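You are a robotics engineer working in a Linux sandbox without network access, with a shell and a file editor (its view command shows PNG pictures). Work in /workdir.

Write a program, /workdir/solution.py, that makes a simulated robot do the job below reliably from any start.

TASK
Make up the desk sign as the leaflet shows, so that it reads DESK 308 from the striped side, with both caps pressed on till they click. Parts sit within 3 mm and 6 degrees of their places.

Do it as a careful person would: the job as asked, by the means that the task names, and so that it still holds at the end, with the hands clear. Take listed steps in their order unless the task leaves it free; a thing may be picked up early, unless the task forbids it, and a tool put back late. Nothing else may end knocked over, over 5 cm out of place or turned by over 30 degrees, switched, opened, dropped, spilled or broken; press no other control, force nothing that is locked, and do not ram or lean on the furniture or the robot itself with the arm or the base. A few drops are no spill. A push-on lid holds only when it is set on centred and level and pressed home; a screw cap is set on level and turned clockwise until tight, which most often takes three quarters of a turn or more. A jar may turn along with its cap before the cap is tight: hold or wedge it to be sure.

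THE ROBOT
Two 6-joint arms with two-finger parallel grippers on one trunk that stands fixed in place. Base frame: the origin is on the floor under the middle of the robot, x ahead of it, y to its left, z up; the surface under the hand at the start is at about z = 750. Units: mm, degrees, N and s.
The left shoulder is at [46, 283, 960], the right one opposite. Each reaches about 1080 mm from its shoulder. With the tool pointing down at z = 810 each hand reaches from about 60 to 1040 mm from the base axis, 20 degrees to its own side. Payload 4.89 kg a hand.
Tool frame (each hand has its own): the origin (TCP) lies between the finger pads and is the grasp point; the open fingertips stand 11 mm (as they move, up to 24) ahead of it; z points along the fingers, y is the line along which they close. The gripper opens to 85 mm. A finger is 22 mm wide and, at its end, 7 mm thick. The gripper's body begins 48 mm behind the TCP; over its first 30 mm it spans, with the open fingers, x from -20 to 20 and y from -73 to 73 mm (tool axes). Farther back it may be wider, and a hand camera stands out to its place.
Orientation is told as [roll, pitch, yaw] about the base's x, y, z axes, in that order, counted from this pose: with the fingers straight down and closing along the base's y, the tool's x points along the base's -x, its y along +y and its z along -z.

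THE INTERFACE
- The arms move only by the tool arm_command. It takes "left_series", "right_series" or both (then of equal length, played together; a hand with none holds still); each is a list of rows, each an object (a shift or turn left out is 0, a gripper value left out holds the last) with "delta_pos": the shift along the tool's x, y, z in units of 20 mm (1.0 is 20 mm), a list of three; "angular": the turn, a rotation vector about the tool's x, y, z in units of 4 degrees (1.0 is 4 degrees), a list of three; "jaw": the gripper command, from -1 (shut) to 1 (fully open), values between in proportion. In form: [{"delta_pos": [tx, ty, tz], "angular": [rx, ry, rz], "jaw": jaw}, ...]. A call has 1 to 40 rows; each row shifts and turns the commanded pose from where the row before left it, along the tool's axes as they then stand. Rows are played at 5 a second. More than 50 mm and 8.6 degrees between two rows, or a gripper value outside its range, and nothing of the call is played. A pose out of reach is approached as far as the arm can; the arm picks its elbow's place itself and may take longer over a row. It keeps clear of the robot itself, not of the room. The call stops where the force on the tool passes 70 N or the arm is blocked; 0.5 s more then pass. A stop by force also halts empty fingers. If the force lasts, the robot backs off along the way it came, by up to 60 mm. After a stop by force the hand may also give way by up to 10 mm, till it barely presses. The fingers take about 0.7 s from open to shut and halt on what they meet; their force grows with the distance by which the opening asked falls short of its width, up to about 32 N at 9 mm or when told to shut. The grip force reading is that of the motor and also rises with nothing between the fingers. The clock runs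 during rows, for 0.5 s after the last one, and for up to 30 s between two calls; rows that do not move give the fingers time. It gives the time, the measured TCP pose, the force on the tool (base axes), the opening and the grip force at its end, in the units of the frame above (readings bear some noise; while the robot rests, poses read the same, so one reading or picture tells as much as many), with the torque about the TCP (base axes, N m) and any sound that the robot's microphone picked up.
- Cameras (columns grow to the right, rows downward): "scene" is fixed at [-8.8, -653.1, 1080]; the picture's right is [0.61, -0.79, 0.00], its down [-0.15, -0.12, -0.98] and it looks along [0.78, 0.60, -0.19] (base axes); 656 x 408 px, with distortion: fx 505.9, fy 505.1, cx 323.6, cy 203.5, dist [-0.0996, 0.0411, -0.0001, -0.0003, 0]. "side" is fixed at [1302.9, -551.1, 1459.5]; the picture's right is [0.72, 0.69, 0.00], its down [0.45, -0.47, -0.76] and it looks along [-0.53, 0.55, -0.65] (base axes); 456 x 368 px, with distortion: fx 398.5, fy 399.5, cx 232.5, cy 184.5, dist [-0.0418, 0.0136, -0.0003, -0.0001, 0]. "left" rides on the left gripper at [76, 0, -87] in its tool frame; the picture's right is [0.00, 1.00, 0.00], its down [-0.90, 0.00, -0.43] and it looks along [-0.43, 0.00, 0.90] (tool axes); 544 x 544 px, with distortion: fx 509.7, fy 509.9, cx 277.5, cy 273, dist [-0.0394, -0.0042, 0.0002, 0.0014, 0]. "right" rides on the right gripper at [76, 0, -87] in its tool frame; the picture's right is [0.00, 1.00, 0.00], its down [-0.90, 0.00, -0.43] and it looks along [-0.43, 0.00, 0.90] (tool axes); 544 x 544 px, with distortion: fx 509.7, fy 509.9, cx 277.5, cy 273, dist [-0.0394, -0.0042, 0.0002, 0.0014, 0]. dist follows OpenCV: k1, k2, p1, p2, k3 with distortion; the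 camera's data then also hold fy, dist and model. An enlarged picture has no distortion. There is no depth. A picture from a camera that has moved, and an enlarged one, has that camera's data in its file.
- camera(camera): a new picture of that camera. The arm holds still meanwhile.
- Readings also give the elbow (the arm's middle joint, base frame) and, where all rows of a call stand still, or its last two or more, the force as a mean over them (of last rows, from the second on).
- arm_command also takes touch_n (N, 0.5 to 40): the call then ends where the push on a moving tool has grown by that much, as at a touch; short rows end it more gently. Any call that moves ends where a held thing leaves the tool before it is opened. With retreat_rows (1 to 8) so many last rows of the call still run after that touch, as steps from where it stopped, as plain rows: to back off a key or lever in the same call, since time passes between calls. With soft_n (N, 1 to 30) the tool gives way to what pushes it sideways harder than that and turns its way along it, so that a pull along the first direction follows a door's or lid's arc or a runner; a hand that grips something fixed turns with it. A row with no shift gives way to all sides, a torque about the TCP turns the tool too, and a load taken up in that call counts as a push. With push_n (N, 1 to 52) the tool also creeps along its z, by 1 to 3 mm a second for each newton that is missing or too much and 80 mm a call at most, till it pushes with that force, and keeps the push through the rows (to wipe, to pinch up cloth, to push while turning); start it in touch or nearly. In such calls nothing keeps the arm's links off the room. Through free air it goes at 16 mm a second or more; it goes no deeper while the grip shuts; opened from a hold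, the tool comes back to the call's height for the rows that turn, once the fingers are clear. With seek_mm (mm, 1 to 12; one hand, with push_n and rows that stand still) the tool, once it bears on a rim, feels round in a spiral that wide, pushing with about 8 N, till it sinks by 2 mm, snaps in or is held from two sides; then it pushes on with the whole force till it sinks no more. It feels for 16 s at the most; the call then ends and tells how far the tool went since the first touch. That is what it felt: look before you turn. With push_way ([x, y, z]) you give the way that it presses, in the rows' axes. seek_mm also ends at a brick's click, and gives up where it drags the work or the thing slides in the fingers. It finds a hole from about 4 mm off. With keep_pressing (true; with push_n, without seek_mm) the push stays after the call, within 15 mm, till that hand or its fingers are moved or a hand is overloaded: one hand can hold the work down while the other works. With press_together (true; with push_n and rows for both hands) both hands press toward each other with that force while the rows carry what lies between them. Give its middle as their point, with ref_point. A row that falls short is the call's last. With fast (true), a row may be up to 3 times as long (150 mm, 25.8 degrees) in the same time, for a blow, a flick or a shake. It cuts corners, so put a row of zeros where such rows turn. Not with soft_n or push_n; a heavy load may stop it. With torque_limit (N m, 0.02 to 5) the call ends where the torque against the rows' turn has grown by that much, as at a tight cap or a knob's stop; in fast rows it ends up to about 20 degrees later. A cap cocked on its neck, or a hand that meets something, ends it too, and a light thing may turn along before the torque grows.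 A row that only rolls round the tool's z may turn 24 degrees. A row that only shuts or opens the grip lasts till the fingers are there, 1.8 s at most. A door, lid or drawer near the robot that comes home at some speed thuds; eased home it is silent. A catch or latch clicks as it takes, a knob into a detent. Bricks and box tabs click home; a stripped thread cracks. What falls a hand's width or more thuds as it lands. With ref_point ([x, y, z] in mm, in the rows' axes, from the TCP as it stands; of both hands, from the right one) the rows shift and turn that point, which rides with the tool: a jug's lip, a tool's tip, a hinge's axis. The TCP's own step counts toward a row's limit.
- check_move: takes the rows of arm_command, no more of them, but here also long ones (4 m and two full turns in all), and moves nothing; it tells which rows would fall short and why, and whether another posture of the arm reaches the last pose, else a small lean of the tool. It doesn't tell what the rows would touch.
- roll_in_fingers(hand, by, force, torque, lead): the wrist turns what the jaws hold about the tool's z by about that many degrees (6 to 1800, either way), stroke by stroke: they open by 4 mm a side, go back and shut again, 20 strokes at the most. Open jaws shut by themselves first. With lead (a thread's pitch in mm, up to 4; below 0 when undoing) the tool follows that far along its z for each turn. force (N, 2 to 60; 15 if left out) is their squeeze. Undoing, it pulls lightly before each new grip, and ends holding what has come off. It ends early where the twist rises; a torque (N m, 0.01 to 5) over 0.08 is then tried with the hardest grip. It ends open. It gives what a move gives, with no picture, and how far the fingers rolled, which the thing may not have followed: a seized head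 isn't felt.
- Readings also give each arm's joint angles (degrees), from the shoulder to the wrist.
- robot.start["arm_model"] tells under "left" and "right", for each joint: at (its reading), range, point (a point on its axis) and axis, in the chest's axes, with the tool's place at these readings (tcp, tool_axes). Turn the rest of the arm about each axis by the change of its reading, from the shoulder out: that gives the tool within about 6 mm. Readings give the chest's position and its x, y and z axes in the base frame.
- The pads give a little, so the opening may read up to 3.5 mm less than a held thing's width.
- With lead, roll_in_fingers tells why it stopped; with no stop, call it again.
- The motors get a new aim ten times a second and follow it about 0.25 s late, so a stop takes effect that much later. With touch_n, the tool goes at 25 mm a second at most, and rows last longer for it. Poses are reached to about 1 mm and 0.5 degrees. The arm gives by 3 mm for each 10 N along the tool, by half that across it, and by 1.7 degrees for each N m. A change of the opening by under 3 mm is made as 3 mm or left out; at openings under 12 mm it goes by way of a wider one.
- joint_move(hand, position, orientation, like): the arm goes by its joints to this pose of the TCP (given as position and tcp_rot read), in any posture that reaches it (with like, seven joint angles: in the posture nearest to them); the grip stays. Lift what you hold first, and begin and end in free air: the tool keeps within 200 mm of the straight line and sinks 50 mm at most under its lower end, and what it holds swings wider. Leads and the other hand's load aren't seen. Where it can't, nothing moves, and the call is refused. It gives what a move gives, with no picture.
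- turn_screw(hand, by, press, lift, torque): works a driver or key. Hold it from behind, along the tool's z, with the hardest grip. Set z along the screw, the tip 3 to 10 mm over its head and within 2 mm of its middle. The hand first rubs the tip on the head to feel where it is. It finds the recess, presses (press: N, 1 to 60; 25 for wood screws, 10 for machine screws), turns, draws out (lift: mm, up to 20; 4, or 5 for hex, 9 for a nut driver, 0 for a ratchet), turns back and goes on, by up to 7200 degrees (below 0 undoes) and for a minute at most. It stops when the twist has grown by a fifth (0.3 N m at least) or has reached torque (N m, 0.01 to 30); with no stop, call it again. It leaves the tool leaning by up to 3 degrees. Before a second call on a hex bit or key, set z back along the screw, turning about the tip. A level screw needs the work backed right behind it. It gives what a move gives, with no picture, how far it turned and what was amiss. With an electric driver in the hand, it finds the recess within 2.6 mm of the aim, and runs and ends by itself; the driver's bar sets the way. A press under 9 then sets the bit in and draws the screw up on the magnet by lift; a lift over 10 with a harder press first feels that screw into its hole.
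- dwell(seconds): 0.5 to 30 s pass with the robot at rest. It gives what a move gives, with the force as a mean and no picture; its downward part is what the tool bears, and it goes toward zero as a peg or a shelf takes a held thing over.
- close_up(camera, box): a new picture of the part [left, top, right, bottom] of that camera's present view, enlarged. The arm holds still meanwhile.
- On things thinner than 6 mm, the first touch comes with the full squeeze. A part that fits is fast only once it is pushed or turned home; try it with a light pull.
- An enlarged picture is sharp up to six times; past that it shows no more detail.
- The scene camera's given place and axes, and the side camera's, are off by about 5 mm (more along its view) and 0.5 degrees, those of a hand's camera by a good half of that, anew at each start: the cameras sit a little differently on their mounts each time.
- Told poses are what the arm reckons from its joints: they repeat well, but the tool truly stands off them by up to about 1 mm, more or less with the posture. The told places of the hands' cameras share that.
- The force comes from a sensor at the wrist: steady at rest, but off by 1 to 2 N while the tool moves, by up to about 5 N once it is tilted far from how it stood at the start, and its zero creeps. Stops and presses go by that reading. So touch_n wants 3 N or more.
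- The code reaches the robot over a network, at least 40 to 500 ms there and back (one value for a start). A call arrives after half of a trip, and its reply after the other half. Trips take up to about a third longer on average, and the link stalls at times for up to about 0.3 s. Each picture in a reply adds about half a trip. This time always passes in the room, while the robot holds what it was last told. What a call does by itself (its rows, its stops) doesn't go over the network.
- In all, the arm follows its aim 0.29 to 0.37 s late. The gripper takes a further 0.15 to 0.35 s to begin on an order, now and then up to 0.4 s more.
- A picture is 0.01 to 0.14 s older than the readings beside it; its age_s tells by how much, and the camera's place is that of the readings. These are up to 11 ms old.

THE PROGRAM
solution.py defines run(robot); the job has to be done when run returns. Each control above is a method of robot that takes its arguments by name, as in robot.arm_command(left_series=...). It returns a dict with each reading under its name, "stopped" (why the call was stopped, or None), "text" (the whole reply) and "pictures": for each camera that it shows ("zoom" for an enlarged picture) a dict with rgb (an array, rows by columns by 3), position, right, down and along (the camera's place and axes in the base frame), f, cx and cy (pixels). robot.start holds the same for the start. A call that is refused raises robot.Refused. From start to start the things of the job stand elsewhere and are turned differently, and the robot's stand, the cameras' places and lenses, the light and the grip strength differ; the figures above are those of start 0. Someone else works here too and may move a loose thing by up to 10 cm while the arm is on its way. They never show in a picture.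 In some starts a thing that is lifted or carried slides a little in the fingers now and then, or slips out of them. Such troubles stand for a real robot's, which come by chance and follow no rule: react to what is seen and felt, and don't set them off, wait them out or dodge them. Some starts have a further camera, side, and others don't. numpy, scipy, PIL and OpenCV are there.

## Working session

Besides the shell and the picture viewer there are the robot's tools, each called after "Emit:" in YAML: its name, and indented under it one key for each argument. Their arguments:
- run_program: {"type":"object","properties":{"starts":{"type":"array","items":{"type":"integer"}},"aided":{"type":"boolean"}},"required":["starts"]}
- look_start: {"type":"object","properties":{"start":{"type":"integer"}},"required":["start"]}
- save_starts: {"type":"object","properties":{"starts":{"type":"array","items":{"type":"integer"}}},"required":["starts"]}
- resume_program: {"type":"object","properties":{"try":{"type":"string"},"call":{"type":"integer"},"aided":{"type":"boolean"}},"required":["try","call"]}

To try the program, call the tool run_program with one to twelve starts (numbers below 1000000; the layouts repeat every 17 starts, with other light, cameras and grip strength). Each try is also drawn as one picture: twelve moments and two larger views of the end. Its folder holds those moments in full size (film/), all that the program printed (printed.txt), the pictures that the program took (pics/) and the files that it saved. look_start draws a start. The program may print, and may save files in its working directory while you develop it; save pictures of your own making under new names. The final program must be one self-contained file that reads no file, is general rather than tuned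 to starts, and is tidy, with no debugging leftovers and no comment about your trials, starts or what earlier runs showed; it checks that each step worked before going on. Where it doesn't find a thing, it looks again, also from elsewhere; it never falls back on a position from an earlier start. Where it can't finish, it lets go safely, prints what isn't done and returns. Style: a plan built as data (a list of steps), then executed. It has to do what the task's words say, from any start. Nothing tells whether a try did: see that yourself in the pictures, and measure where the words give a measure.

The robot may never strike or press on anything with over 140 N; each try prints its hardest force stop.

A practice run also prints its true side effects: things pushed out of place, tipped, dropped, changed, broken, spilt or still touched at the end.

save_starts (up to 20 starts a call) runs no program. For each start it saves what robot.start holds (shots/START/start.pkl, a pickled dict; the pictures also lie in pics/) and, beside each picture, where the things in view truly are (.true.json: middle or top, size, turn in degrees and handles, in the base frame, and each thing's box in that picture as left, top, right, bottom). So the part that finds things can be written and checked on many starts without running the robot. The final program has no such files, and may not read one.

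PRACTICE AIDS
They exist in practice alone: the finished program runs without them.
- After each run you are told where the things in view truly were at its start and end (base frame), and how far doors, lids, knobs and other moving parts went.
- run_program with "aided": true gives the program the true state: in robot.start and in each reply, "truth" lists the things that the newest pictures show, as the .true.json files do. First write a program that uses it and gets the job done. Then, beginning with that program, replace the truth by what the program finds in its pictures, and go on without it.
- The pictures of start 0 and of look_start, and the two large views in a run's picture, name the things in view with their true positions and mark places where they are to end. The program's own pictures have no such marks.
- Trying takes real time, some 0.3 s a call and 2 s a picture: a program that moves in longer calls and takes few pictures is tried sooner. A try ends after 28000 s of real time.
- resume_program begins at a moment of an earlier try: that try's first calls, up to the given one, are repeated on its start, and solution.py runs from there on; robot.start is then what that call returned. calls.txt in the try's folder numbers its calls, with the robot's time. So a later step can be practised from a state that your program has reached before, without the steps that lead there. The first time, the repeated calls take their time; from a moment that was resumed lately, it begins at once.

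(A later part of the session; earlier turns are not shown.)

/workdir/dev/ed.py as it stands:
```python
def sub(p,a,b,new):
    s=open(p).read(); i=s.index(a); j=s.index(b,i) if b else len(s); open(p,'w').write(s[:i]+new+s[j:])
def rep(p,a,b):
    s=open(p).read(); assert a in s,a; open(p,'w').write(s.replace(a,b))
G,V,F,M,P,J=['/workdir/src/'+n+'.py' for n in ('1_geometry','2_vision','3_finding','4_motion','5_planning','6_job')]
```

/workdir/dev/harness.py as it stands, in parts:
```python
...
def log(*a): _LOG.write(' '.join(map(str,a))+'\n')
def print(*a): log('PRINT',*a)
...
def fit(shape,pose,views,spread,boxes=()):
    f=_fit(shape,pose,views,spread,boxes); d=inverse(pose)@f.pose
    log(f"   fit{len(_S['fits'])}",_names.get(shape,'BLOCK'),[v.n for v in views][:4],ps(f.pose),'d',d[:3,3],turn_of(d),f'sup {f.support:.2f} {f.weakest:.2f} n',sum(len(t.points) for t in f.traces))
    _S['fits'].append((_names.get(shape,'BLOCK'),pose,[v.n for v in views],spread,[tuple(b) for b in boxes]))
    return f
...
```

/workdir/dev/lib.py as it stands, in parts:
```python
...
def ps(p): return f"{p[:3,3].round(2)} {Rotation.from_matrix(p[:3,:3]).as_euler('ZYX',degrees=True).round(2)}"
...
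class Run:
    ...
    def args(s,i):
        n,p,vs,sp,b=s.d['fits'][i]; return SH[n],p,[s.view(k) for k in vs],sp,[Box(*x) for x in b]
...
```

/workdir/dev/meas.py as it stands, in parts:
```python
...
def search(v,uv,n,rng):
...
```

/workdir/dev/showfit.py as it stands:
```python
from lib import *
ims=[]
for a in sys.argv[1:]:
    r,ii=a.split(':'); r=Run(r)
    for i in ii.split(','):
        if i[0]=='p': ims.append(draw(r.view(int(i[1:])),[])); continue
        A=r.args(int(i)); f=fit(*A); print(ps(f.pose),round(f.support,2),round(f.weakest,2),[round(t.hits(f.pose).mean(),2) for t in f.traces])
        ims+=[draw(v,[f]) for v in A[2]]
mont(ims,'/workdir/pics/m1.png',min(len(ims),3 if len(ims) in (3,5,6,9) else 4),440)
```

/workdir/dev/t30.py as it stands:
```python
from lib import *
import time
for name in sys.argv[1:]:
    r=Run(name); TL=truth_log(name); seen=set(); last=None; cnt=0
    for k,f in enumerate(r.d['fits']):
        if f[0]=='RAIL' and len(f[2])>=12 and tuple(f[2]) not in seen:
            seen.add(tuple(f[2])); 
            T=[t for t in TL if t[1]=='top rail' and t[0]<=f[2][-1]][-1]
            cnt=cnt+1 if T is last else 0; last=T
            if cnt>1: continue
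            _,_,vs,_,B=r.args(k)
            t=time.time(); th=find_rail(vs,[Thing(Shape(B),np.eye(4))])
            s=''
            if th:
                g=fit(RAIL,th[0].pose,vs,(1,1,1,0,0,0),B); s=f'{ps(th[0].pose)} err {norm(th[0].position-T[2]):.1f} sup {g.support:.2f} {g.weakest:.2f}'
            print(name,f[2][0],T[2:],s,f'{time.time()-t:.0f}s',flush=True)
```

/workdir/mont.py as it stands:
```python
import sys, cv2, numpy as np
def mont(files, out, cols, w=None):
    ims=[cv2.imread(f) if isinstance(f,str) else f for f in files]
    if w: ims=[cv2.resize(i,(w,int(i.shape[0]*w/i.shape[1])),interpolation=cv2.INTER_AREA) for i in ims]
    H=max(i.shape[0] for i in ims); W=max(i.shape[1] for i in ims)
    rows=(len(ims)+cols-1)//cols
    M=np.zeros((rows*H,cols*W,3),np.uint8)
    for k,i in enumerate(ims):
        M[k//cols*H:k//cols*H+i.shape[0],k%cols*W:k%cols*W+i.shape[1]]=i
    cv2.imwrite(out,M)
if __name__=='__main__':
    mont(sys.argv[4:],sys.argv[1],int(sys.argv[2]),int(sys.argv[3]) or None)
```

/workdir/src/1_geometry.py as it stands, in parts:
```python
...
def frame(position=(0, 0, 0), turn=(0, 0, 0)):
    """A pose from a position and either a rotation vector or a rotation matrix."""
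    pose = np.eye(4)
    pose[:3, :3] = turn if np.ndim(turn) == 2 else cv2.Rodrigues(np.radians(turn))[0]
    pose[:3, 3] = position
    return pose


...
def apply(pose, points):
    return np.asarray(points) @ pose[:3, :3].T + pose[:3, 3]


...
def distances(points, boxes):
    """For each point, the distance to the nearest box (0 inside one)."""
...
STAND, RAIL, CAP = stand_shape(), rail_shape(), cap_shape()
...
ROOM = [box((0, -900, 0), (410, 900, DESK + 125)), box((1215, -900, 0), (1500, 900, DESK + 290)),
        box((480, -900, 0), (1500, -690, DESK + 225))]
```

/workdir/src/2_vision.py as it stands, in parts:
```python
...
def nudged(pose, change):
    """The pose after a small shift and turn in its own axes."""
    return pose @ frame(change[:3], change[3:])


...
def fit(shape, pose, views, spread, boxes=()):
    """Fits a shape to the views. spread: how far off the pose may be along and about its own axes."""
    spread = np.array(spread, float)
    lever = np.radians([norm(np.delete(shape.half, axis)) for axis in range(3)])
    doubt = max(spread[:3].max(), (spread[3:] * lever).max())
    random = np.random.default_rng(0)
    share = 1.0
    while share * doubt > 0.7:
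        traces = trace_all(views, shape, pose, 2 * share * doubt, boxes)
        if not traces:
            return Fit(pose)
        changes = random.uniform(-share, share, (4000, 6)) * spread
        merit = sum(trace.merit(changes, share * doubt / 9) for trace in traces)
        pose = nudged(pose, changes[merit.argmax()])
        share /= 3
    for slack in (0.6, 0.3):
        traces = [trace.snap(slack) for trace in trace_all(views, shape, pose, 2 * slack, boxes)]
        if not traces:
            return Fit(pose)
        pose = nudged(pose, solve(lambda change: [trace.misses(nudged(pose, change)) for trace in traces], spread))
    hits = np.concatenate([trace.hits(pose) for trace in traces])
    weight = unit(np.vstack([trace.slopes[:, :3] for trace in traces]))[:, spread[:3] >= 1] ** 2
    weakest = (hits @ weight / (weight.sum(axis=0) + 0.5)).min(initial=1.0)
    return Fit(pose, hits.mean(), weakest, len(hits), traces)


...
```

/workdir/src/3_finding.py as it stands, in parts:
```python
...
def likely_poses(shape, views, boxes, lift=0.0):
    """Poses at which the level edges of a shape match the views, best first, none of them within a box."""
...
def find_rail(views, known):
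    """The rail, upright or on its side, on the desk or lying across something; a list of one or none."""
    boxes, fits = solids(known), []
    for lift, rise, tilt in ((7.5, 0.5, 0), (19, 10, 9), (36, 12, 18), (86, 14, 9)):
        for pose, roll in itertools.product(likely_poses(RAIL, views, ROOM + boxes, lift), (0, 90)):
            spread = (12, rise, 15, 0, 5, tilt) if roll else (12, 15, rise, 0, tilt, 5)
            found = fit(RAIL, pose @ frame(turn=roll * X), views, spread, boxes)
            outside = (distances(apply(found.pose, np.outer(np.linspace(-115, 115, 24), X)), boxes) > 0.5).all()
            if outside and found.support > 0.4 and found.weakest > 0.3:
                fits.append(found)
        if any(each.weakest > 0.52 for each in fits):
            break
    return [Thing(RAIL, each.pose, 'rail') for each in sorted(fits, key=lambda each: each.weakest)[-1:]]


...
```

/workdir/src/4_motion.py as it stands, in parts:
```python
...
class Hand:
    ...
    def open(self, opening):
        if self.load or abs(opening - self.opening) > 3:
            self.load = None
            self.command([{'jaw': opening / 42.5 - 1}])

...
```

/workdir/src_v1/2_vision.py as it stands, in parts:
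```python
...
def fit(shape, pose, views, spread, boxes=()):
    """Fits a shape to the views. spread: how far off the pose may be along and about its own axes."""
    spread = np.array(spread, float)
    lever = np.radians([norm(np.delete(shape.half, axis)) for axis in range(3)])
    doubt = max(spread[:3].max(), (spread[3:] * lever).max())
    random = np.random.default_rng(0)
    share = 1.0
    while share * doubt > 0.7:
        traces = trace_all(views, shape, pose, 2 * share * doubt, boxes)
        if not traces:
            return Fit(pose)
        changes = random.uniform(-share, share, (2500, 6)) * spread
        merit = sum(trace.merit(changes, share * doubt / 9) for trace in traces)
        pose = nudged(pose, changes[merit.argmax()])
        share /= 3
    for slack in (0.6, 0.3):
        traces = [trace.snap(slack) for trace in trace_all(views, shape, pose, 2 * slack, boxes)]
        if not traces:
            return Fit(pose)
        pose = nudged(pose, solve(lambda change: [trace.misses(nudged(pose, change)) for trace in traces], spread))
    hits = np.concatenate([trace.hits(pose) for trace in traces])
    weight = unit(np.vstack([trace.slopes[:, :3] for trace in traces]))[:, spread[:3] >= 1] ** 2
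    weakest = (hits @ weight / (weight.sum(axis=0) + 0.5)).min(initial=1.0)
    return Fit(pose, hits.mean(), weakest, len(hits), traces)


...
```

```bash
cd /workdir; dev/nt 027; grep -n "TRUE sign stand" runs/027_start81/log.txt
```

```text
== 79
END 542.6s undone 0|

== 80
END 666.1s undone 0|

== 81
362s set_down|572s inspect stand is not where it was|678s advance rail is not where it was|784s advance rail is not where it was|890s advance rail is not where it was|995s advance rail is not where it was|1101s advance rail is not where it was|1198s advance rail is not where it was|END 1524.4s undone 0|

== 82
END 594.3s undone 0|

== 83
313s set_down|438s set_down|END 733.5s undone 0|

== 84
END 566.9s undone 0|

== 85
171s insert DESK tile slipped out of fingers|358s drag|418s drag|501s hand_over|644s insert 0 tile slipped out of fingers|858s hand_over|866s insert 0 tile slipped out of fingers|1040s set_down|1238s pick rail slipped out of fingers|1366s insert rail slipped out of fingers|1534s hand_over|1554s set_down|1632s hand_over|1787s insert cap slipped out of fingers|END 1971.9s undone 0|

== 86
END 636.5s undone 0|

== 87
277s insert 0 tile slipped out of fingers|469s hand_over|END 840.6s undone 0|

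== 88
290s set_down|END 647.5s undone 0|

== 89
154s set_down|256s set_down|END 641.0s undone 0|

== 90
END 609.3s undone 0|

5:      TRUE sign stand (890.0, -44.0, 795.0) 91.0 0
511:      TRUE sign stand (882.0, -45.0, 819.0) 96.0 1
518:      TRUE sign stand (893.0, -133.0, 878.0) 102.0 3
525:      TRUE sign stand (887.0, -134.0, 876.0) 102.0 3
532:      TRUE sign stand (890.0, -133.0, 877.0) 102.0 3
546:      TRUE sign stand (878.0, -54.0, 814.0) 104.0 3
554:      TRUE sign stand (879.0, -55.0, 803.0) 104.0 3
561:      TRUE sign stand (878.0, -54.0, 803.0) 104.0 3
567:      TRUE sign stand (877.0, -55.0, 802.0) 104.0 3
573:      TRUE sign stand (878.0, -55.0, 800.0) 104.0 3
580:      TRUE sign stand (877.0, -55.0, 798.0) 104.0 3
587:      TRUE sign stand (878.0, -55.0, 797.0) 104.0 2
594:      TRUE sign stand (877.0, -55.0, 796.0) 104.0 2
601:      TRUE sign stand (878.0, -54.0, 796.0) 104.0 1
606:      TRUE sign stand (878.0, -54.0, 820.0) 104.0 3
613:      TRUE sign stand (890.0, -139.0, 873.0) 104.0 3
619:      TRUE sign stand (890.0, -140.0, 873.0) 104.0 3
630:      TRUE sign stand (876.0, -55.0, 812.0) 105.0 3
638:      TRUE sign stand (876.0, -56.0, 800.0) 105.0 3
645:      TRUE sign stand (876.0, -56.0, 799.0) 105.0 3
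651:      TRUE sign stand (875.0, -56.0, 799.0) 105.0 3
656:      TRUE sign stand (876.0, -55.0, 799.0) 105.0 3
661:      TRUE sign stand (874.0, -55.0, 798.0) 106.0 3
667:      TRUE sign stand (875.0, -56.0, 799.0) 106.0 3
673:      TRUE sign stand (875.0, -56.0, 798.0) 105.0 2
679:      TRUE sign stand (875.0, -56.0, 796.0) 106.0 1
686:      TRUE sign stand (875.0, -55.0, 796.0) 106.0 1
698:      TRUE sign stand (875.0, -55.0, 795.0) 105.0 1
705:      TRUE sign stand (875.0, -54.0, 796.0) 106.0 1
712:      TRUE sign stand (878.0, -54.0, 817.0) 105.0 4
719:      TRUE sign stand (891.0, -142.0, 862.0) 105.0 4
725:      TRUE sign stand (891.0, -142.0, 861.0) 105.0 4
736:      TRUE sign stand (876.0, -64.0, 802.0) 107.0 4
744:      TRUE sign stand (875.0, -62.0, 795.0) 106.0 0
```

```bash
cd /workdir && rm -rf keep/026_start{62,68,71,78,75}; cp -r runs/027_start81/pics keep/027_start81; W=165 dev/lg 027_start81 468 562 'PIC\|TRUE \(word\|number\|post\|slot\)'
```

```text
468: #201 t440.5 r n1 -0.05882352941176472 [637.9 -81.8 893.6] [0.2 -5.0 86.3] F [-0.3 -0.2 -0.5] w 40.0 0.2 
470: fit131 RAIL [202] [683.1 -3.2 757 ][86.5 0 0 ] d [0.1 -0.1 -0 ] [-0 0 0] sup 0.88 0.86 n 160
471: #203 t445.9 r n11 {touch_n: 7} [682.7 -10.3 831.0] [0.0 -4.7 86.7] F [-0.1 -0.7 -0.3] w 40.0 0.0 
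472: #204 t449.0 r n11 {touch_n: 7} [683.8 -5.4 776.7] [0.0 -4.7 86.7] F [-0.7 -0.9 0.0] w 40.0 0.1 
473: #205 t450.1 r n1 [683.8 -5.6 776.5] [0.0 -4.7 86.7] F [-0.4 -0.9 -0.7] w 40.0 0.2 
475: fit132 RAIL [206] [682.5 -3.2 757 ][86.5 0 0 ] d [0 0.7 0 ] [0 0 0] sup 1.00 0.99 n 40
476: #207 t452.1 r n1 -1 [683.8 -5.6 776.6] [0.0 -4.7 86.7] F [-0.5 -0.9 -0.1] w 15.9 43.2 
477: TRUE top rail (684.0 -3.0 757.0) -93.0 0
478:<< grasp cpu 0.2
479: #208 t453.7 r n4 [683.1 -5.4 806.2] [0.0 -4.7 86.7] F [0.0 -0.8 -2.2] w 15.9 43.1 
480: TRUE top rail (683.0 -3.0 787.0) -93.0 0
481:<< pick cpu 0.2
482:>> insert right the top rail on the posts [889.8 -43.9 825.1][91.6 0 0 ]
483: #209 t457.6 r n15 [909.2 -131.1 944.5] [-0.1 -4.6 91.5] F [-0.2 -0.8 -1.8] w 15.9 42.6 
484: TRUE top rail (909.0 -129.0 925.0) -89.0 0
486: fit133 RAIL [210] [908.6 -128.7 927.7][91.5 0.1 -0.1] d [0 0.5 3 ] [-0 0 -0] sup 0.93 0.29 n 27
487: fit134 RAIL [210] [908.8 -128.7 925.3][91.5 0.1 -0.1] d [0 0.3 3.6] [-0 0 -0] sup 0.96 0.30 n 27
488: fit135 RAIL [210] [908.6 -128.7 922.8][91.5 0.1 -0.1] d [0 0.4 4.1] [-0 0 -0] sup 0.89 0.26 n 28
489: fit136 RAIL [210] [908.3 -128.8 917.5][91.5 0.1 -0.1] d [0 0.8 1.8] [-0 0 -0] sup 0.59 0.16 n 32
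490: fit137 RAIL [210] [908.3 -128.7 917.1][91.5 0.1 -0.1] d [0 0.8 4.4] [-0 0 -0] sup 0.56 0.15 n 32
491: fit138 STAND [210] [891.9 -44.1 750.1][90.6 0 0 ] d [-0.3 -2.1 0 ] [0 0 -1] sup 0.86 0.78 n 56
492: #211 t460.1 r n6 [892.2 -47.0 882.1] [0.0 -4.6 90.6] F [0.3 -0.9 -1.2] w 15.9 43.2 
493: TRUE top rail (892.0 -45.0 863.0) -90.0 0
494:>> lower right [892.2 -46.8 844.8][-89.4 4.7 -180 ] 22
495: #212 t461.6 r n3 {touch_n: 6} [892.6 -46.6 870.6] [0.0 -4.6 90.6] F [-0.5 -1.0 -1.5] w 15.9 43.1 
496: TRUE top rail (893.0 -44.0 851.0) -90.0 0
497: #213 t463.1 r n3 [891.8 -46.8 870.3] [0.0 -4.6 90.6] F [-0.5 -0.7 -1.7] w 15.9 43.2 
498: TRUE top rail (892.0 -44.0 851.0) -90.0 0
499: #214 t465.2 r n19 {touch_n: 4} [891.9 -46.8 865.2] [0.0 -5.0 90.6] F [-0.5 -0.3 -1.4] w 15.9 43.0 STOP 7 touch
500: TRUE top rail (892.0 -44.0 846.0) -89.0 1
501: #215 t468.3 r n11 {push_n: 4} [892.1 -46.9 862.6] [0.0 -5.3 90.5] F [-1.7 -0.9 3.3] w 15.9 42.1 
502: TRUE top rail (892.0 -44.0 843.0) -90.0 2
503: #216 t470.1 r n14 {touch_n: 3} [892.2 -46.8 859.4] [0.0 -5.4 90.4] F [0.0 -0.4 -0.7] w 15.9 43.1 STOP 5 touch
504: TRUE top rail (892.0 -44.0 840.0) -90.0 4
505: #217 t473.6 r n13 {push_n: 4} [892.7 -46.7 859.4] [-0.1 -5.1 90.1] F [-0.5 -0.6 2.9] w 15.9 43.0 
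506: TRUE top rail (893.0 -44.0 840.0) -90.0 4
507: #218 t474.9 r n12 {touch_n: 3} [892.9 -46.7 859.3] [-0.1 -5.1 90.1] F [0.0 -0.6 0.1] w 15.9 43.2 STOP 3 touch
508: #219 t476.8 r n14 {touch_n: 8} [892.6 -46.7 859.3] [-0.2 -5.1 90.2] F [0.2 0.1 0.3] w 15.9 42.2 STOP 6 touch
509:<< lower cpu 0.0
510: #220 t479.4 r n4 [892.8 -46.5 884.1] [-0.1 -4.6 90.7] F [-0.1 -0.4 -16.6] w 15.9 42.8 
511: TRUE sign stand (882.0 -45.0 819.0) 96.0 1
516: TRUE top rail (893.0 -44.0 865.0) -89.0 3
517: #221 t481.6 r n6 [912.5 -132.3 944.8] [0.2 -4.6 90.7] F [-0.3 -0.2 -16.4] w 15.9 43.5 
518: TRUE sign stand (893.0 -133.0 878.0) 102.0 3
523: TRUE top rail (912.0 -130.0 925.0) -89.0 3
524: #222 t483.9 r n2 [907.3 -133.2 943.2] [0.2 -4.6 90.7] F [-0.5 -0.4 -16.8] w 15.9 43.2 
525: TRUE sign stand (887.0 -134.0 876.0) 102.0 3
530: TRUE top rail (907.0 -131.0 924.0) -89.0 3
531: #223 t485.2 r n2 [909.4 -132.5 944.6] [-0.2 -4.6 90.8] F [-0.3 -0.5 -16.8] w 15.9 43.1 
532: TRUE sign stand (890.0 -133.0 877.0) 102.0 3
537: TRUE top rail (910.0 -130.0 925.0) -89.0 3
539: fit139 RAIL [224] [908.9 -130 924 ][90.8 0.2 -0.2] d [-0 0.2 -0.9] [-0 0 -0] sup 0.96 0.29 n 28
540: fit140 RAIL [224] [908.9 -130 923.9][90.8 0.2 -0.2] d [0 0.2 2.1] [-0 0 -0] sup 0.96 0.28 n 28
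541: fit141 RAIL [224] [908.8 -130 923 ][90.8 0.2 -0.2] d [0 0.2 4.2] [-0 0 -0] sup 0.93 0.27 n 28
542: fit142 RAIL [224] [908.7 -130 921.6][90.8 0.2 -0.2] d [0 0.3 5.7] [-0 0 -0] sup 0.96 0.26 n 27
543: fit143 RAIL [224] [908.4 -130 916.2][90.8 0.2 -0.2] d [0 0.6 3.3] [-0 0 -0] sup 0.82 0.23 n 33
544: fit144 STAND [224] [896.6 -50.8 750.1][92.8 0 0 ] d [-6.7 -4.6 0 ] [0 0 2.2] sup 0.78 0.62 n 18
545: #225 t487.6 r n6 [897.4 -53.1 882.4] [-0.3 -4.8 92.9] F [0.1 -0.5 -16.6] w 15.9 42.9 
546: TRUE sign stand (878.0 -54.0 814.0) 104.0 3
551: TRUE top rail (897.0 -51.0 863.0) -87.0 4
552:>> lower right [897.2 -53.4 844.8][-87.2 4.7 -180 ] 22.909746741391928
553: #226 t490.1 r n3 {touch_n: 6} [898.4 -53.4 871.5] [0.0 -4.7 92.8] F [0.1 0.1 -16.3] w 15.9 43.1 
554: TRUE sign stand (879.0 -55.0 803.0) 104.0 3
559: TRUE top rail (898.0 -51.0 852.0) -87.0 4
560: #227 t491.6 r n3 [898.0 -53.1 871.2] [0.0 -4.7 92.8] F [-0.5 -0.9 -16.5] w 15.9 43.0 
561: TRUE sign stand (878.0 -54.0 803.0) 104.0 3
```

```bash
cd /workdir/dev && python3 showfit.py 027_start81:138,134,144 && cd .. && W=150 dev/lg 027_start81 726 765 'PIC\|TRUE \(word\|number\|post\|slot\)\|RAIL \[' ; grep -n "TRUE top rail" runs/027_start81/log.txt | tail -9;  grep -n "fit[0-9]* STAND" runs/027_start81/log.txt | awk -F: '$1<495' | tail -4 | cut -c1-150
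```

```text
[891.87 -44.15 750.1 ] [90.58  0.    0.  ] 0.86 0.78 [np.float64(0.86)]
[ 908.83 -128.74  925.19] [91.47  0.13 -0.14] 0.96 0.3 [np.float64(0.96)]
[896.58 -50.79 750.1 ] [92.83  0.    0.  ] 0.78 0.62 [np.float64(0.78)]
734: fit156 STAND [252] [893.6 -56.9 750.1][95.4 0 0 ] d [-3.1 1.6 0 ] [0 0 1.4] sup 0.87 0.54 n 23
735: #253 t538.7 r n6 [894.1 -62.3 885.5] [0.1 -4.8 95.4] F [0.4 -3.7 -11.9] w 15.9 42.3 
736: TRUE sign stand (876.0 -64.0 802.0) 107.0 4
741: TRUE top rail (894.0 -60.0 865.0) -84.0 8
742:>> lower right [894.4 -61.5 844.8][-84.6 4.7 -180 ] 23.74826823153694
743: #254 t540.3 r n3 {touch_n: 6} [893.7 -61.7 883.7] [0.2 -4.6 95.4] F [-0.4 -0.7 -1.5] w 15.9 42.7 STOP 3 touch
744: TRUE sign stand (875.0 -62.0 795.0) 106.0 0
749: TRUE top rail (894.0 -59.0 863.0) -85.0 9
750: #255 t543.4 r n11 {push_n: 4} [892.4 -61.8 904.5] [0.0 -4.5 95.4] F [-0.9 -0.9 -1.9] w 15.9 43.1 
751: TRUE top rail (892.0 -60.0 884.0) -84.0 9
752: #256 t547.6 r n40 {touch_n: 3} [892.6 -62.0 882.2] [-0.4 -4.4 95.6] F [0.3 -1.7 -0.4] w 15.9 42.1 STOP 18 touch
753: TRUE top rail (893.0 -60.0 862.0) -84.0 8
754: #257 t551.1 r n13 {push_n: 4} [892.6 -61.4 872.8] [-0.5 -3.8 95.4] F [1.0 -0.7 1.3] w 15.9 42.3 
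755: TRUE top rail (893.0 -59.0 852.0) -84.0 7
756: #258 t554.3 r n21 {touch_n: 3} [892.6 -60.5 855.3] [-0.3 -4.1 95.6] F [1.8 -0.7 -2.2] w 15.9 42.4 STOP 13 touch
757: TRUE top rail (893.0 -58.0 835.0) -84.0 4
758: #259 t557.1 r n11 {touch_n: 8} [892.4 -60.4 849.3] [-0.3 -4.0 95.8] F [0.5 -1.0 -0.5] w 15.9 42.4 STOP 10 touch
759: TRUE top rail (892.0 -58.0 829.0) -84.0 0
760:<< lower cpu 0.0
761: #260 t559.5 r n1 -0.34352941176470586 [894.1 -60.1 848.5] [-0.3 -4.7 95.4] F [-1.1 -1.1 -0.3] w 28.5 0.0 
762: TRUE top rail (893.0 -58.0 824.0) -84.0 4
763: #261 t561.8 r n7 [894.5 -65.2 903.9] [-0.3 -4.7 95.4] F [-0.1 -0.9 -1.2] w 28.5 0.1 
764:<< insert cpu 0.9
765:>> inspect the top rail on the posts 
759:      TRUE top rail (892.0, -58.0, 829.0) -84.0 0
762:      TRUE top rail (893.0, -58.0, 824.0) -84.0 4
1692:      TRUE top rail (895.0, -58.0, 824.0) -85.0 4
1695:      TRUE top rail (894.0, -58.0, 853.0) -85.0 4
1699:      TRUE top rail (907.0, 32.0, 899.0) -75.0 1
1708:      TRUE top rail (875.0, -62.0, 861.0) -75.0 1
1711:      TRUE top rail (875.0, -62.0, 850.0) -75.0 1
1717:      TRUE top rail (875.0, -62.0, 825.0) -74.0 1
1721:      TRUE top rail (875.0, -62.0, 825.0) -74.0 0
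339:   fit104 STAND [141, 143] [890.2 -44.6 750.1][91.6  0.   0. ] d [-0.  -0.3  0. ] [0. 0. 0.] sup 0.84 0.81 n 692
431:   fit126 STAND [182] [889.4 -43.9 750.1][91.5  0.   0. ] d [0.8 0.7 0. ] [ 0.  0. -0.] sup 0.81 0.73 n 148
450:   fit127 STAND [191, 193] [889.8 -43.9 750.1][91.6  0.   0. ] d [-0.  -0.3  0. ] [0. 0. 0.] sup 0.84 0.77 n 601
491:   fit138 STAND [210] [891.9 -44.1 750.1][90.6  0.   0. ] d [-0.3 -2.1  0. ] [ 0.  0. -1.] sup 0.86 0.78 n 56
```

View /workdir/pics/m1.png

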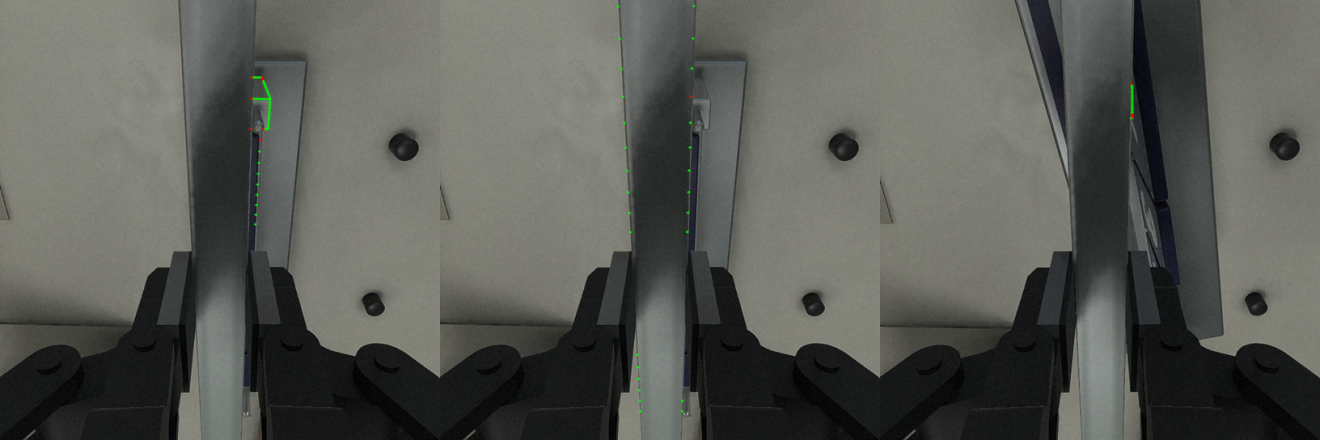

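```bash
cd /workdir/dev && cat x_rail.py | head -30; cat > t31.py <<'E'
import re,glob,sys,numpy as np,collections
rows=collections.defaultdict(list)
for d in sorted(sum((glob.glob(f'/workdir/runs/{a}_start*') for a in sys.argv[1:]),[])):
    if not glob.glob(d+'/log.txt'): continue
    cur=None
    for l in open(d+'/log.txt'):
        if m:=re.match(r'>> insert \w+ the (\S+) (\S+)',l): kind='rail' if m[2]=='rail' else 'cap' if m[2]=='cap' else 'DESK' if m[1]=='DESK' else 'digit'; cur=1
        elif cur and (m:=re.search(r'fit\d+ (STAND|BLOCK) \[\d+\] .* d \[(.*?)\] \[(.*?)\] sup (\S+) (\S+) n (\d+)',l)):
            cur=dict(s=d.split('start')[1],n=int(m[6]),yaw=float(m[3].split()[2]),d=np.array(m[2].split(),float)[:2],sup=float(m[4]),rubs=0); rows[kind].append(cur)
        elif isinstance(cur,dict) and 'push_n' in l: cur['rubs']+=1
        elif l.startswith('<< insert') or 'TROUBLE' in l: cur=None
for k,v in rows.items():
    n=np.array([c['n'] for c in v]); y=np.abs([c['yaw'] for c in v])
    print(k,len(v),'n pct',np.percentile(n,(0,5,25,50,100)),'yaw pct',np.percentile(y,(50,90,100)),'sup min',min(c['sup'] for c in v),'rubs',collections.Counter(c['rubs'] for c in v))
    print('   ',[(c['s'],c['n'],c['yaw'],c['rubs']) for c in v if c['rubs'] or abs(c['yaw'])>0.5 or c['n']<80])
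E
python3 t31.py 024 026 027
```

```text
# experiment: roll the rail over in quarter turns, examining it each time
def work(self):
    self.survey()
    rail=next(t for t in self.things if t.shape is RAIL)
    self.examine(rail); note('RAIL start',ps(rail.pose))
    way=rail.pose[:3,0].copy()
    for k in range(3):
        boxes=self.obstacles(rail)
        move=plan_move(self.hands,rail,[rail.pose],boxes,(Y,-Y) if abs(rail.pose[2,1])<0.7 else (Z,-Z))
        hand=move.hand; self.pick(move,rail)
        hand.move(shifted(hand.aim,30*Z))
        held=hand.held().pose
        if k==0 and hand.arm.posture(turned(hand.aim,55*way,held[:3,3])).slack<hand.arm.posture(turned(hand.aim,-55*way,held[:3,3])).slack: way=-way
        hand.move(turned(hand.aim,58*way,held[:3,3]))
        hand.open(60); hand.follow([],settle=6); hand.move(hand.aim@frame(-60*Z))
        self.survey()
        rail=next(t for t in self.things if t.shape is RAIL)
        self.examine(rail); note('RAIL now',ps(rail.pose))
        self.examine(rail); note('RAIL now',ps(rail.pose))
    self.park(self.hands)
Job.work=work
DESK 29 n pct [182.  193.2 249.  271.  303. ] yaw pct [0.1 0.2 0.4] sup min 0.77 rubs Counter({0: 15, 2: 8, 1: 6})
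    [('52', 279, 0.1, 2), ('55', 182, -0.0, 1), ('56', 278, 0.2, 2), ('59', 256, 0.2, 1), ('60', 234, 0.1, 1), ('61', 276, 0.1, 1), ('68', 263, 0.2, 2), ('70', 249, -0.1, 2), ('74', 247, -0.1, 2), ('74', 255, 0.0, 2), ('75', 258, 0.1, 2), ('78', 289, -0.0, 2), ('88', 277, -0.2, 1), ('90', 290, -0.2, 1)]
digit 92 n pct [123.   145.   207.75 228.5  304.  ] yaw pct [0.05 0.2  0.4 ] sup min 0.74 rubs Counter({0: 49, 1: 27, 2: 16})
    [('51', 281, 0.1, 1), ('51', 237, 0.0, 1), ('52', 208, 0.0, 1), ('52', 235, 0.3, 2), ('53', 145, -0.1, 2), ('55', 243, -0.0, 1), ('55', 271, 0.0, 1), ('56', 235, -0.0, 1), ('56', 197, -0.3, 1), ('56', 228, 0.0, 2), ('59', 301, -0.2, 1), ('60', 208, 0.0, 1), ('60', 301, 0.0, 1), ('62', 235, 0.0, 1), ('68', 234, -0.2, 2), ('70', 144, -0.1, 2), ('70', 144, -0.0, 2), ('70', 145, 0.0, 2), ('70', 144, 0.0, 2), ('71', 223, 0.1, 1), ('71', 158, 0.1, 2), ('74', 220, -0.0, 1), ('74', 235, 0.0, 1), ('78', 255, -0.1, 2), ('78', 252, 0.0, 2), ('79', 234, 0.0, 1), ('80', 233, -0.1, 1), ('81', 123, -0.1, 1), ('82', 201, 0.0, 1), ('84', 203, -0.0, 1), ('85', 210, -0.1, 1), ('85', 224, -0.0, 2), ('85', 228, -0.0, 2), ('85', 234, 0.0, 2), ('86', 209, -0.1, 1), ('86', 233, 0.1, 1), ('87', 200, 0.1, 2), ('88', 206, 0.1, 1), ('88', 244, 0.0, 1), ('88', 157, 0.3, 1), ('89', 242, -0.1, 1), ('89', 262, -0.1, 1), ('89', 229, -0.1, 2)]
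rail 30 n pct [ 18.   23.9 193.  221.  265. ] yaw pct [0.1  1.02 2.2 ] sup min 0.65 rubs Counter({0: 19, 2: 8, 1: 3})
    [('53', 265, 0.1, 1), ('56', 208, -0.1, 2), ('71', 209, -0.1, 1), ('75', 239, 0.1, 1), ('81', 56, -1.0, 2), ('81', 18, 2.2, 2), ('81', 25, 1.2, 2), ('81', 23, 1.4, 2), ('82', 60, -0.7, 2), ('86', 214, -0.3, 2), ('87', 141, -0.2, 2)]
cap 54 n pct [ 73.   110.45 147.25 191.   430.  ] yaw pct [0.1 0.4 0.8] sup min 0.58 rubs Counter({0: 32, 1: 19, 2: 3})
    [('52', 195, 0.2, 1), ('60', 222, -0.1, 1), ('61', 269, 0.0, 1), ('62', 73, 0.8, 2), ('62', 126, 0.1, 1), ('68', 174, -0.4, 1), ('68', 144, 0.2, 1), ('71', 222, 0.1, 1), ('74', 148, -0.6, 2), ('75', 79, -0.4, 1), ('81', 223, 0.0, 1), ('82', 148, 0.1, 1), ('83', 171, -0.3, 1), ('84', 145, -0.4, 1), ('84', 135, -0.0, 1), ('85', 164, -0.4, 1), ('85', 361, -0.1, 1), ('86', 211, -0.6, 1), ('86', 231, -0.4, 1), ('87', 226, -0.1, 1), ('87', 115, 0.5, 2), ('90', 102, -0.8, 1)]
```

```bash
cd /workdir && W=130 dev/lg 027_start81 765 1690 '#\|TRUE' | grep "examine\|fit.* RAIL \[[0-9]* [0-9]* [0-9]*\]" | head -16; cd dev; cat > t29.py <<'E'
from lib import *
r=Run('027_start81'); ks=[k for k,f in enumerate(r.d['fits']) if f[0]=='RAIL' and len(f[2])>=12 and f[2][0]>260]
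_,_,vs,_,B=r.args(ks[0])
for s in (4,-4):
    P=frame((893,-58,824),-84*Z)@frame(turn=s*Y)
    f=fit(RAIL,P,vs,(3,3,3,0,1,1),B); print(ps(f.pose),f.support,f.weakest,distances(apply(f.pose, np.outer(np.linspace(-115, 115, 24), X)), B).min())
print([ps(p) for p in likely_poses(RAIL,vs,ROOM+B,86)])
print([ps(p) for p in likely_poses(RAIL,vs,ROOM+B,75)])
E
python3 t29.py
```

```text
892:>> examine <RAIL rail [876.9 -63.8 838.8][106.7 -6 0.2]>
903:<< examine False <RAIL rail [876.9 -63.8 838.8][106.7 -6 0.2]> cpu 0.6
1023:>> examine <RAIL rail [878.2 -60.1 823.3][95.6 4.1 -0.3]>
1034:<< examine False <RAIL rail [878.2 -60.1 823.3][95.6 4.1 -0.3]> cpu 0.5
1150:>> examine <RAIL rail [879.1 -60.9 829.7][103.7 1 90.1]>
1161:<< examine False <RAIL rail [879.1 -60.9 829.7][103.7 1 90.1]> cpu 0.5
1280:>> examine <RAIL rail [897.5 -57.4 799.9][98.3 -10.5 90 ]>
1291:<< examine False <RAIL rail [897.5 -57.4 799.9][98.3 -10.5 90 ]> cpu 0.5
1411:>> examine <RAIL rail [877.8 -61.8 839.6][104.9 -5.4 0.2]>
1422:<< examine False <RAIL rail [877.8 -61.8 839.6][104.9 -5.4 0.2]> cpu 0.6
1540:>> examine <RAIL rail [1055.3 -168.8 775.6][92.8 -1.9 -0.1]>
1547: fit558 RAIL [512 514 516] [1056.5 -172.7 776.5][90.5 -0.5 -4.2] d [-3.9 -1 1.1] [-4.2 1.5 -2.3] sup 0.29 0.11 n 663
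1548: fit559 RAIL [512 514 516] [1050.7 -170.7 783 ][92.7 -3 84 ] d [-1.4 7.5 -4.8] [-5.9 -0.2 1.1] sup 0.28 0.07 n 658
1549:<< examine False <RAIL rail [1055.3 -168.8 775.6][92.8 -1.9 -0.1]> cpu 0.5
1666:>> examine <RAIL rail [893.7 -59.1 823.3][95.6 4.1 -0.1]>
1677:<< examine True <RAIL rail [893.2 -58.6 823.8][95.6 4 0.6]> cpu 0.6
[892.   -60.44 819.84] [-83.11   2.47   0.06] 0.33620689655172414 0.3095826498677198 0.0
[893.35 -59.13 823.7 ] [-84.47  -4.08   0.03] 0.8649308380797396 0.8412282524345782 1.89502738020591
['[864. -66. 836.] [108.   0.   0.]', '[966. 202. 836.] [80.  0.  0.]', '[798. -40. 836.] [104.   0.   0.]', '[1088.   38.  836.] [92.  0.  0.]', '[974. 348. 836.] [90.  0.  0.]']
['[890. -58. 825.] [100.   0.   0.]', '[874. -66. 825.] [110.   0.   0.]', '[988. 200. 825.] [84.  0.  0.]', '[982. 364. 825.] [96.  0.  0.]', '[808. -44. 825.] [104.   0.   0.]']
```

```bash
cd /workdir/dev && python3 - <<'E'
from ed import *
rep(V,'''        changes = random.uniform(-share, share, (4000, 6)) * spread
        merit = sum(trace.merit(changes, share * doubt / 9) for trace in traces)
        pose = nudged(pose, changes[merit.argmax()])
''','''        changes = random.uniform(-share, share, (2500, 6)) * spread
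        for scatter in (share / 5, share / 10, 0):
            best = changes[sum(trace.merit(changes, share * doubt / 9) for trace in traces).argsort()[-50:]]
            changes = random.normal(best.repeat(20, axis=0), scatter * spread).clip(-share * spread, share * spread)
        pose = nudged(pose, best[-1])
''')
rep(F,'(36, 12, 18), (86, 14, 9))','(36, 12, 18), (76, 10, 9), (91, 8, 6))')
E
sed -i 's/if cnt>1: continue/if cnt>(1 if T[4]==0 else 6): continue/' t30.py
(python3 t30.py 027_start81 027_start85 027_start79 027_start80 > /tmp/a.txt 2>&1 & python3 t30.py 026_start73 026_start74 027_start8{2,3,4,6,7,8,9} > /tmp/b.txt 2>&1; wait); cat /tmp/a.txt /tmp/b.txt | sed 's/  */ /g; s/array//; s/) \[.*\] err/) err/'
```

```text
027_start81 3 (([683., -3., 757.]), -93.0, 0) err 1.1 sup 0.74 0.66 8s
027_start81 269 (([893., -58., 824.]), -84.0, 4) err 1.2 sup 0.87 0.84 29s
027_start81 311 (([893., -58., 824.]), -84.0, 4) err 1.4 sup 0.90 0.86 31s
027_start81 353 (([893., -58., 824.]), -84.0, 4) err 0.9 sup 0.87 0.84 31s
027_start81 395 (([893., -58., 824.]), -84.0, 4) err 1.3 sup 0.87 0.87 29s
027_start81 437 (([893., -58., 824.]), -84.0, 4) err 1.3 sup 0.88 0.84 34s
027_start81 479 (([893., -58., 824.]), -84.0, 4) err 1.0 sup 0.89 0.87 29s
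027_start81 519 (([893., -58., 824.]), -84.0, 4) err 1.5 sup 0.86 0.80 18s
027_start85 3 (([ 705., -308., 757.]), 66.0, 0) err 0.5 sup 0.60 0.59 3s
027_start85 75 (([ 705., -308., 757.]), 66.0, 0) err 0.4 sup 0.61 0.61 3s
027_start85 563 (([ 729., -313., 757.]), 66.0, 180) err 0.7 sup 0.62 0.59 4s
027_start79 3 (([ 654., -179., 757.]), 136.0, 0) err 1.2 sup 0.71 0.69 4s
027_start80 3 (([667., 88., 757.]), 92.0, 0) err 0.9 sup 0.69 0.65 3s
026_start73 3 (([769., -57., 757.]), 2.0, 0) err 1.2 sup 0.67 0.66 8s
026_start73 77 (([769., -57., 757.]), 2.0, 0) err 0.7 sup 0.70 0.68 6s
026_start73 818 (([822., 6., 769.]), -1.0, 0) err 1.1 sup 0.79 0.76 13s
026_start73 873 (([816., -14., 758.]), -3.0, 90) err 0.9 sup 0.65 0.58 8s
026_start73 907 (([816., -14., 758.]), -3.0, 90) err 0.6 sup 0.67 0.63 5s
026_start73 947 (([816., -14., 758.]), -3.0, 90) err 0.8 sup 0.61 0.49 34s
026_start73 987 (([816., -14., 758.]), -3.0, 90) err 0.7 sup 0.64 0.60 7s
026_start73 1027 (([816., -14., 758.]), -3.0, 90) err 0.4 sup 0.64 0.58 8s
026_start73 1067 (([816., -14., 758.]), -3.0, 90) err 0.8 sup 0.66 0.65 8s
026_start73 1107 (([816., -14., 758.]), -3.0, 90) err 0.2 sup 0.63 0.58 8s
026_start74 3 (([810., 302., 757.]), -96.0, 0) err 4.0 sup 0.59 0.52 16s
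026_start74 77 (([810., 302., 757.]), -96.0, 0) err 1.3 sup 0.66 0.61 7s
026_start74 301 (([816., 290., 758.]), -96.0, 90) err 0.9 sup 0.69 0.68 9s
027_start82 3 (([638., 47., 757.]), 61.0, 0) err 1.4 sup 0.65 0.59 8s
027_start83 3 (([632., -21., 757.]), 67.0, 0) err 2.3 sup 0.57 0.54 8s
027_start84 3 (([955., 196., 757.]), 98.0, 0) err 0.9 sup 0.74 0.67 7s
027_start86 3 (([795., 7., 757.]), -120.0, 0) err 0.7 sup 0.69 0.66 8s
027_start87 3 (([944., -42., 757.]), -92.0, 0) err 1.4 sup 0.73 0.69 7s
027_start87 141 (([944., -42., 757.]), -92.0, 0) err 1.6 sup 0.78 0.76 7s
027_start88 3 (([646., -25., 757.]), -122.0, 0) err 0.8 sup 0.60 0.59 6s
027_start89 3 (([688., 16., 757.]), -111.0, 0) err 1.7 sup 0.67 0.66 8s
```

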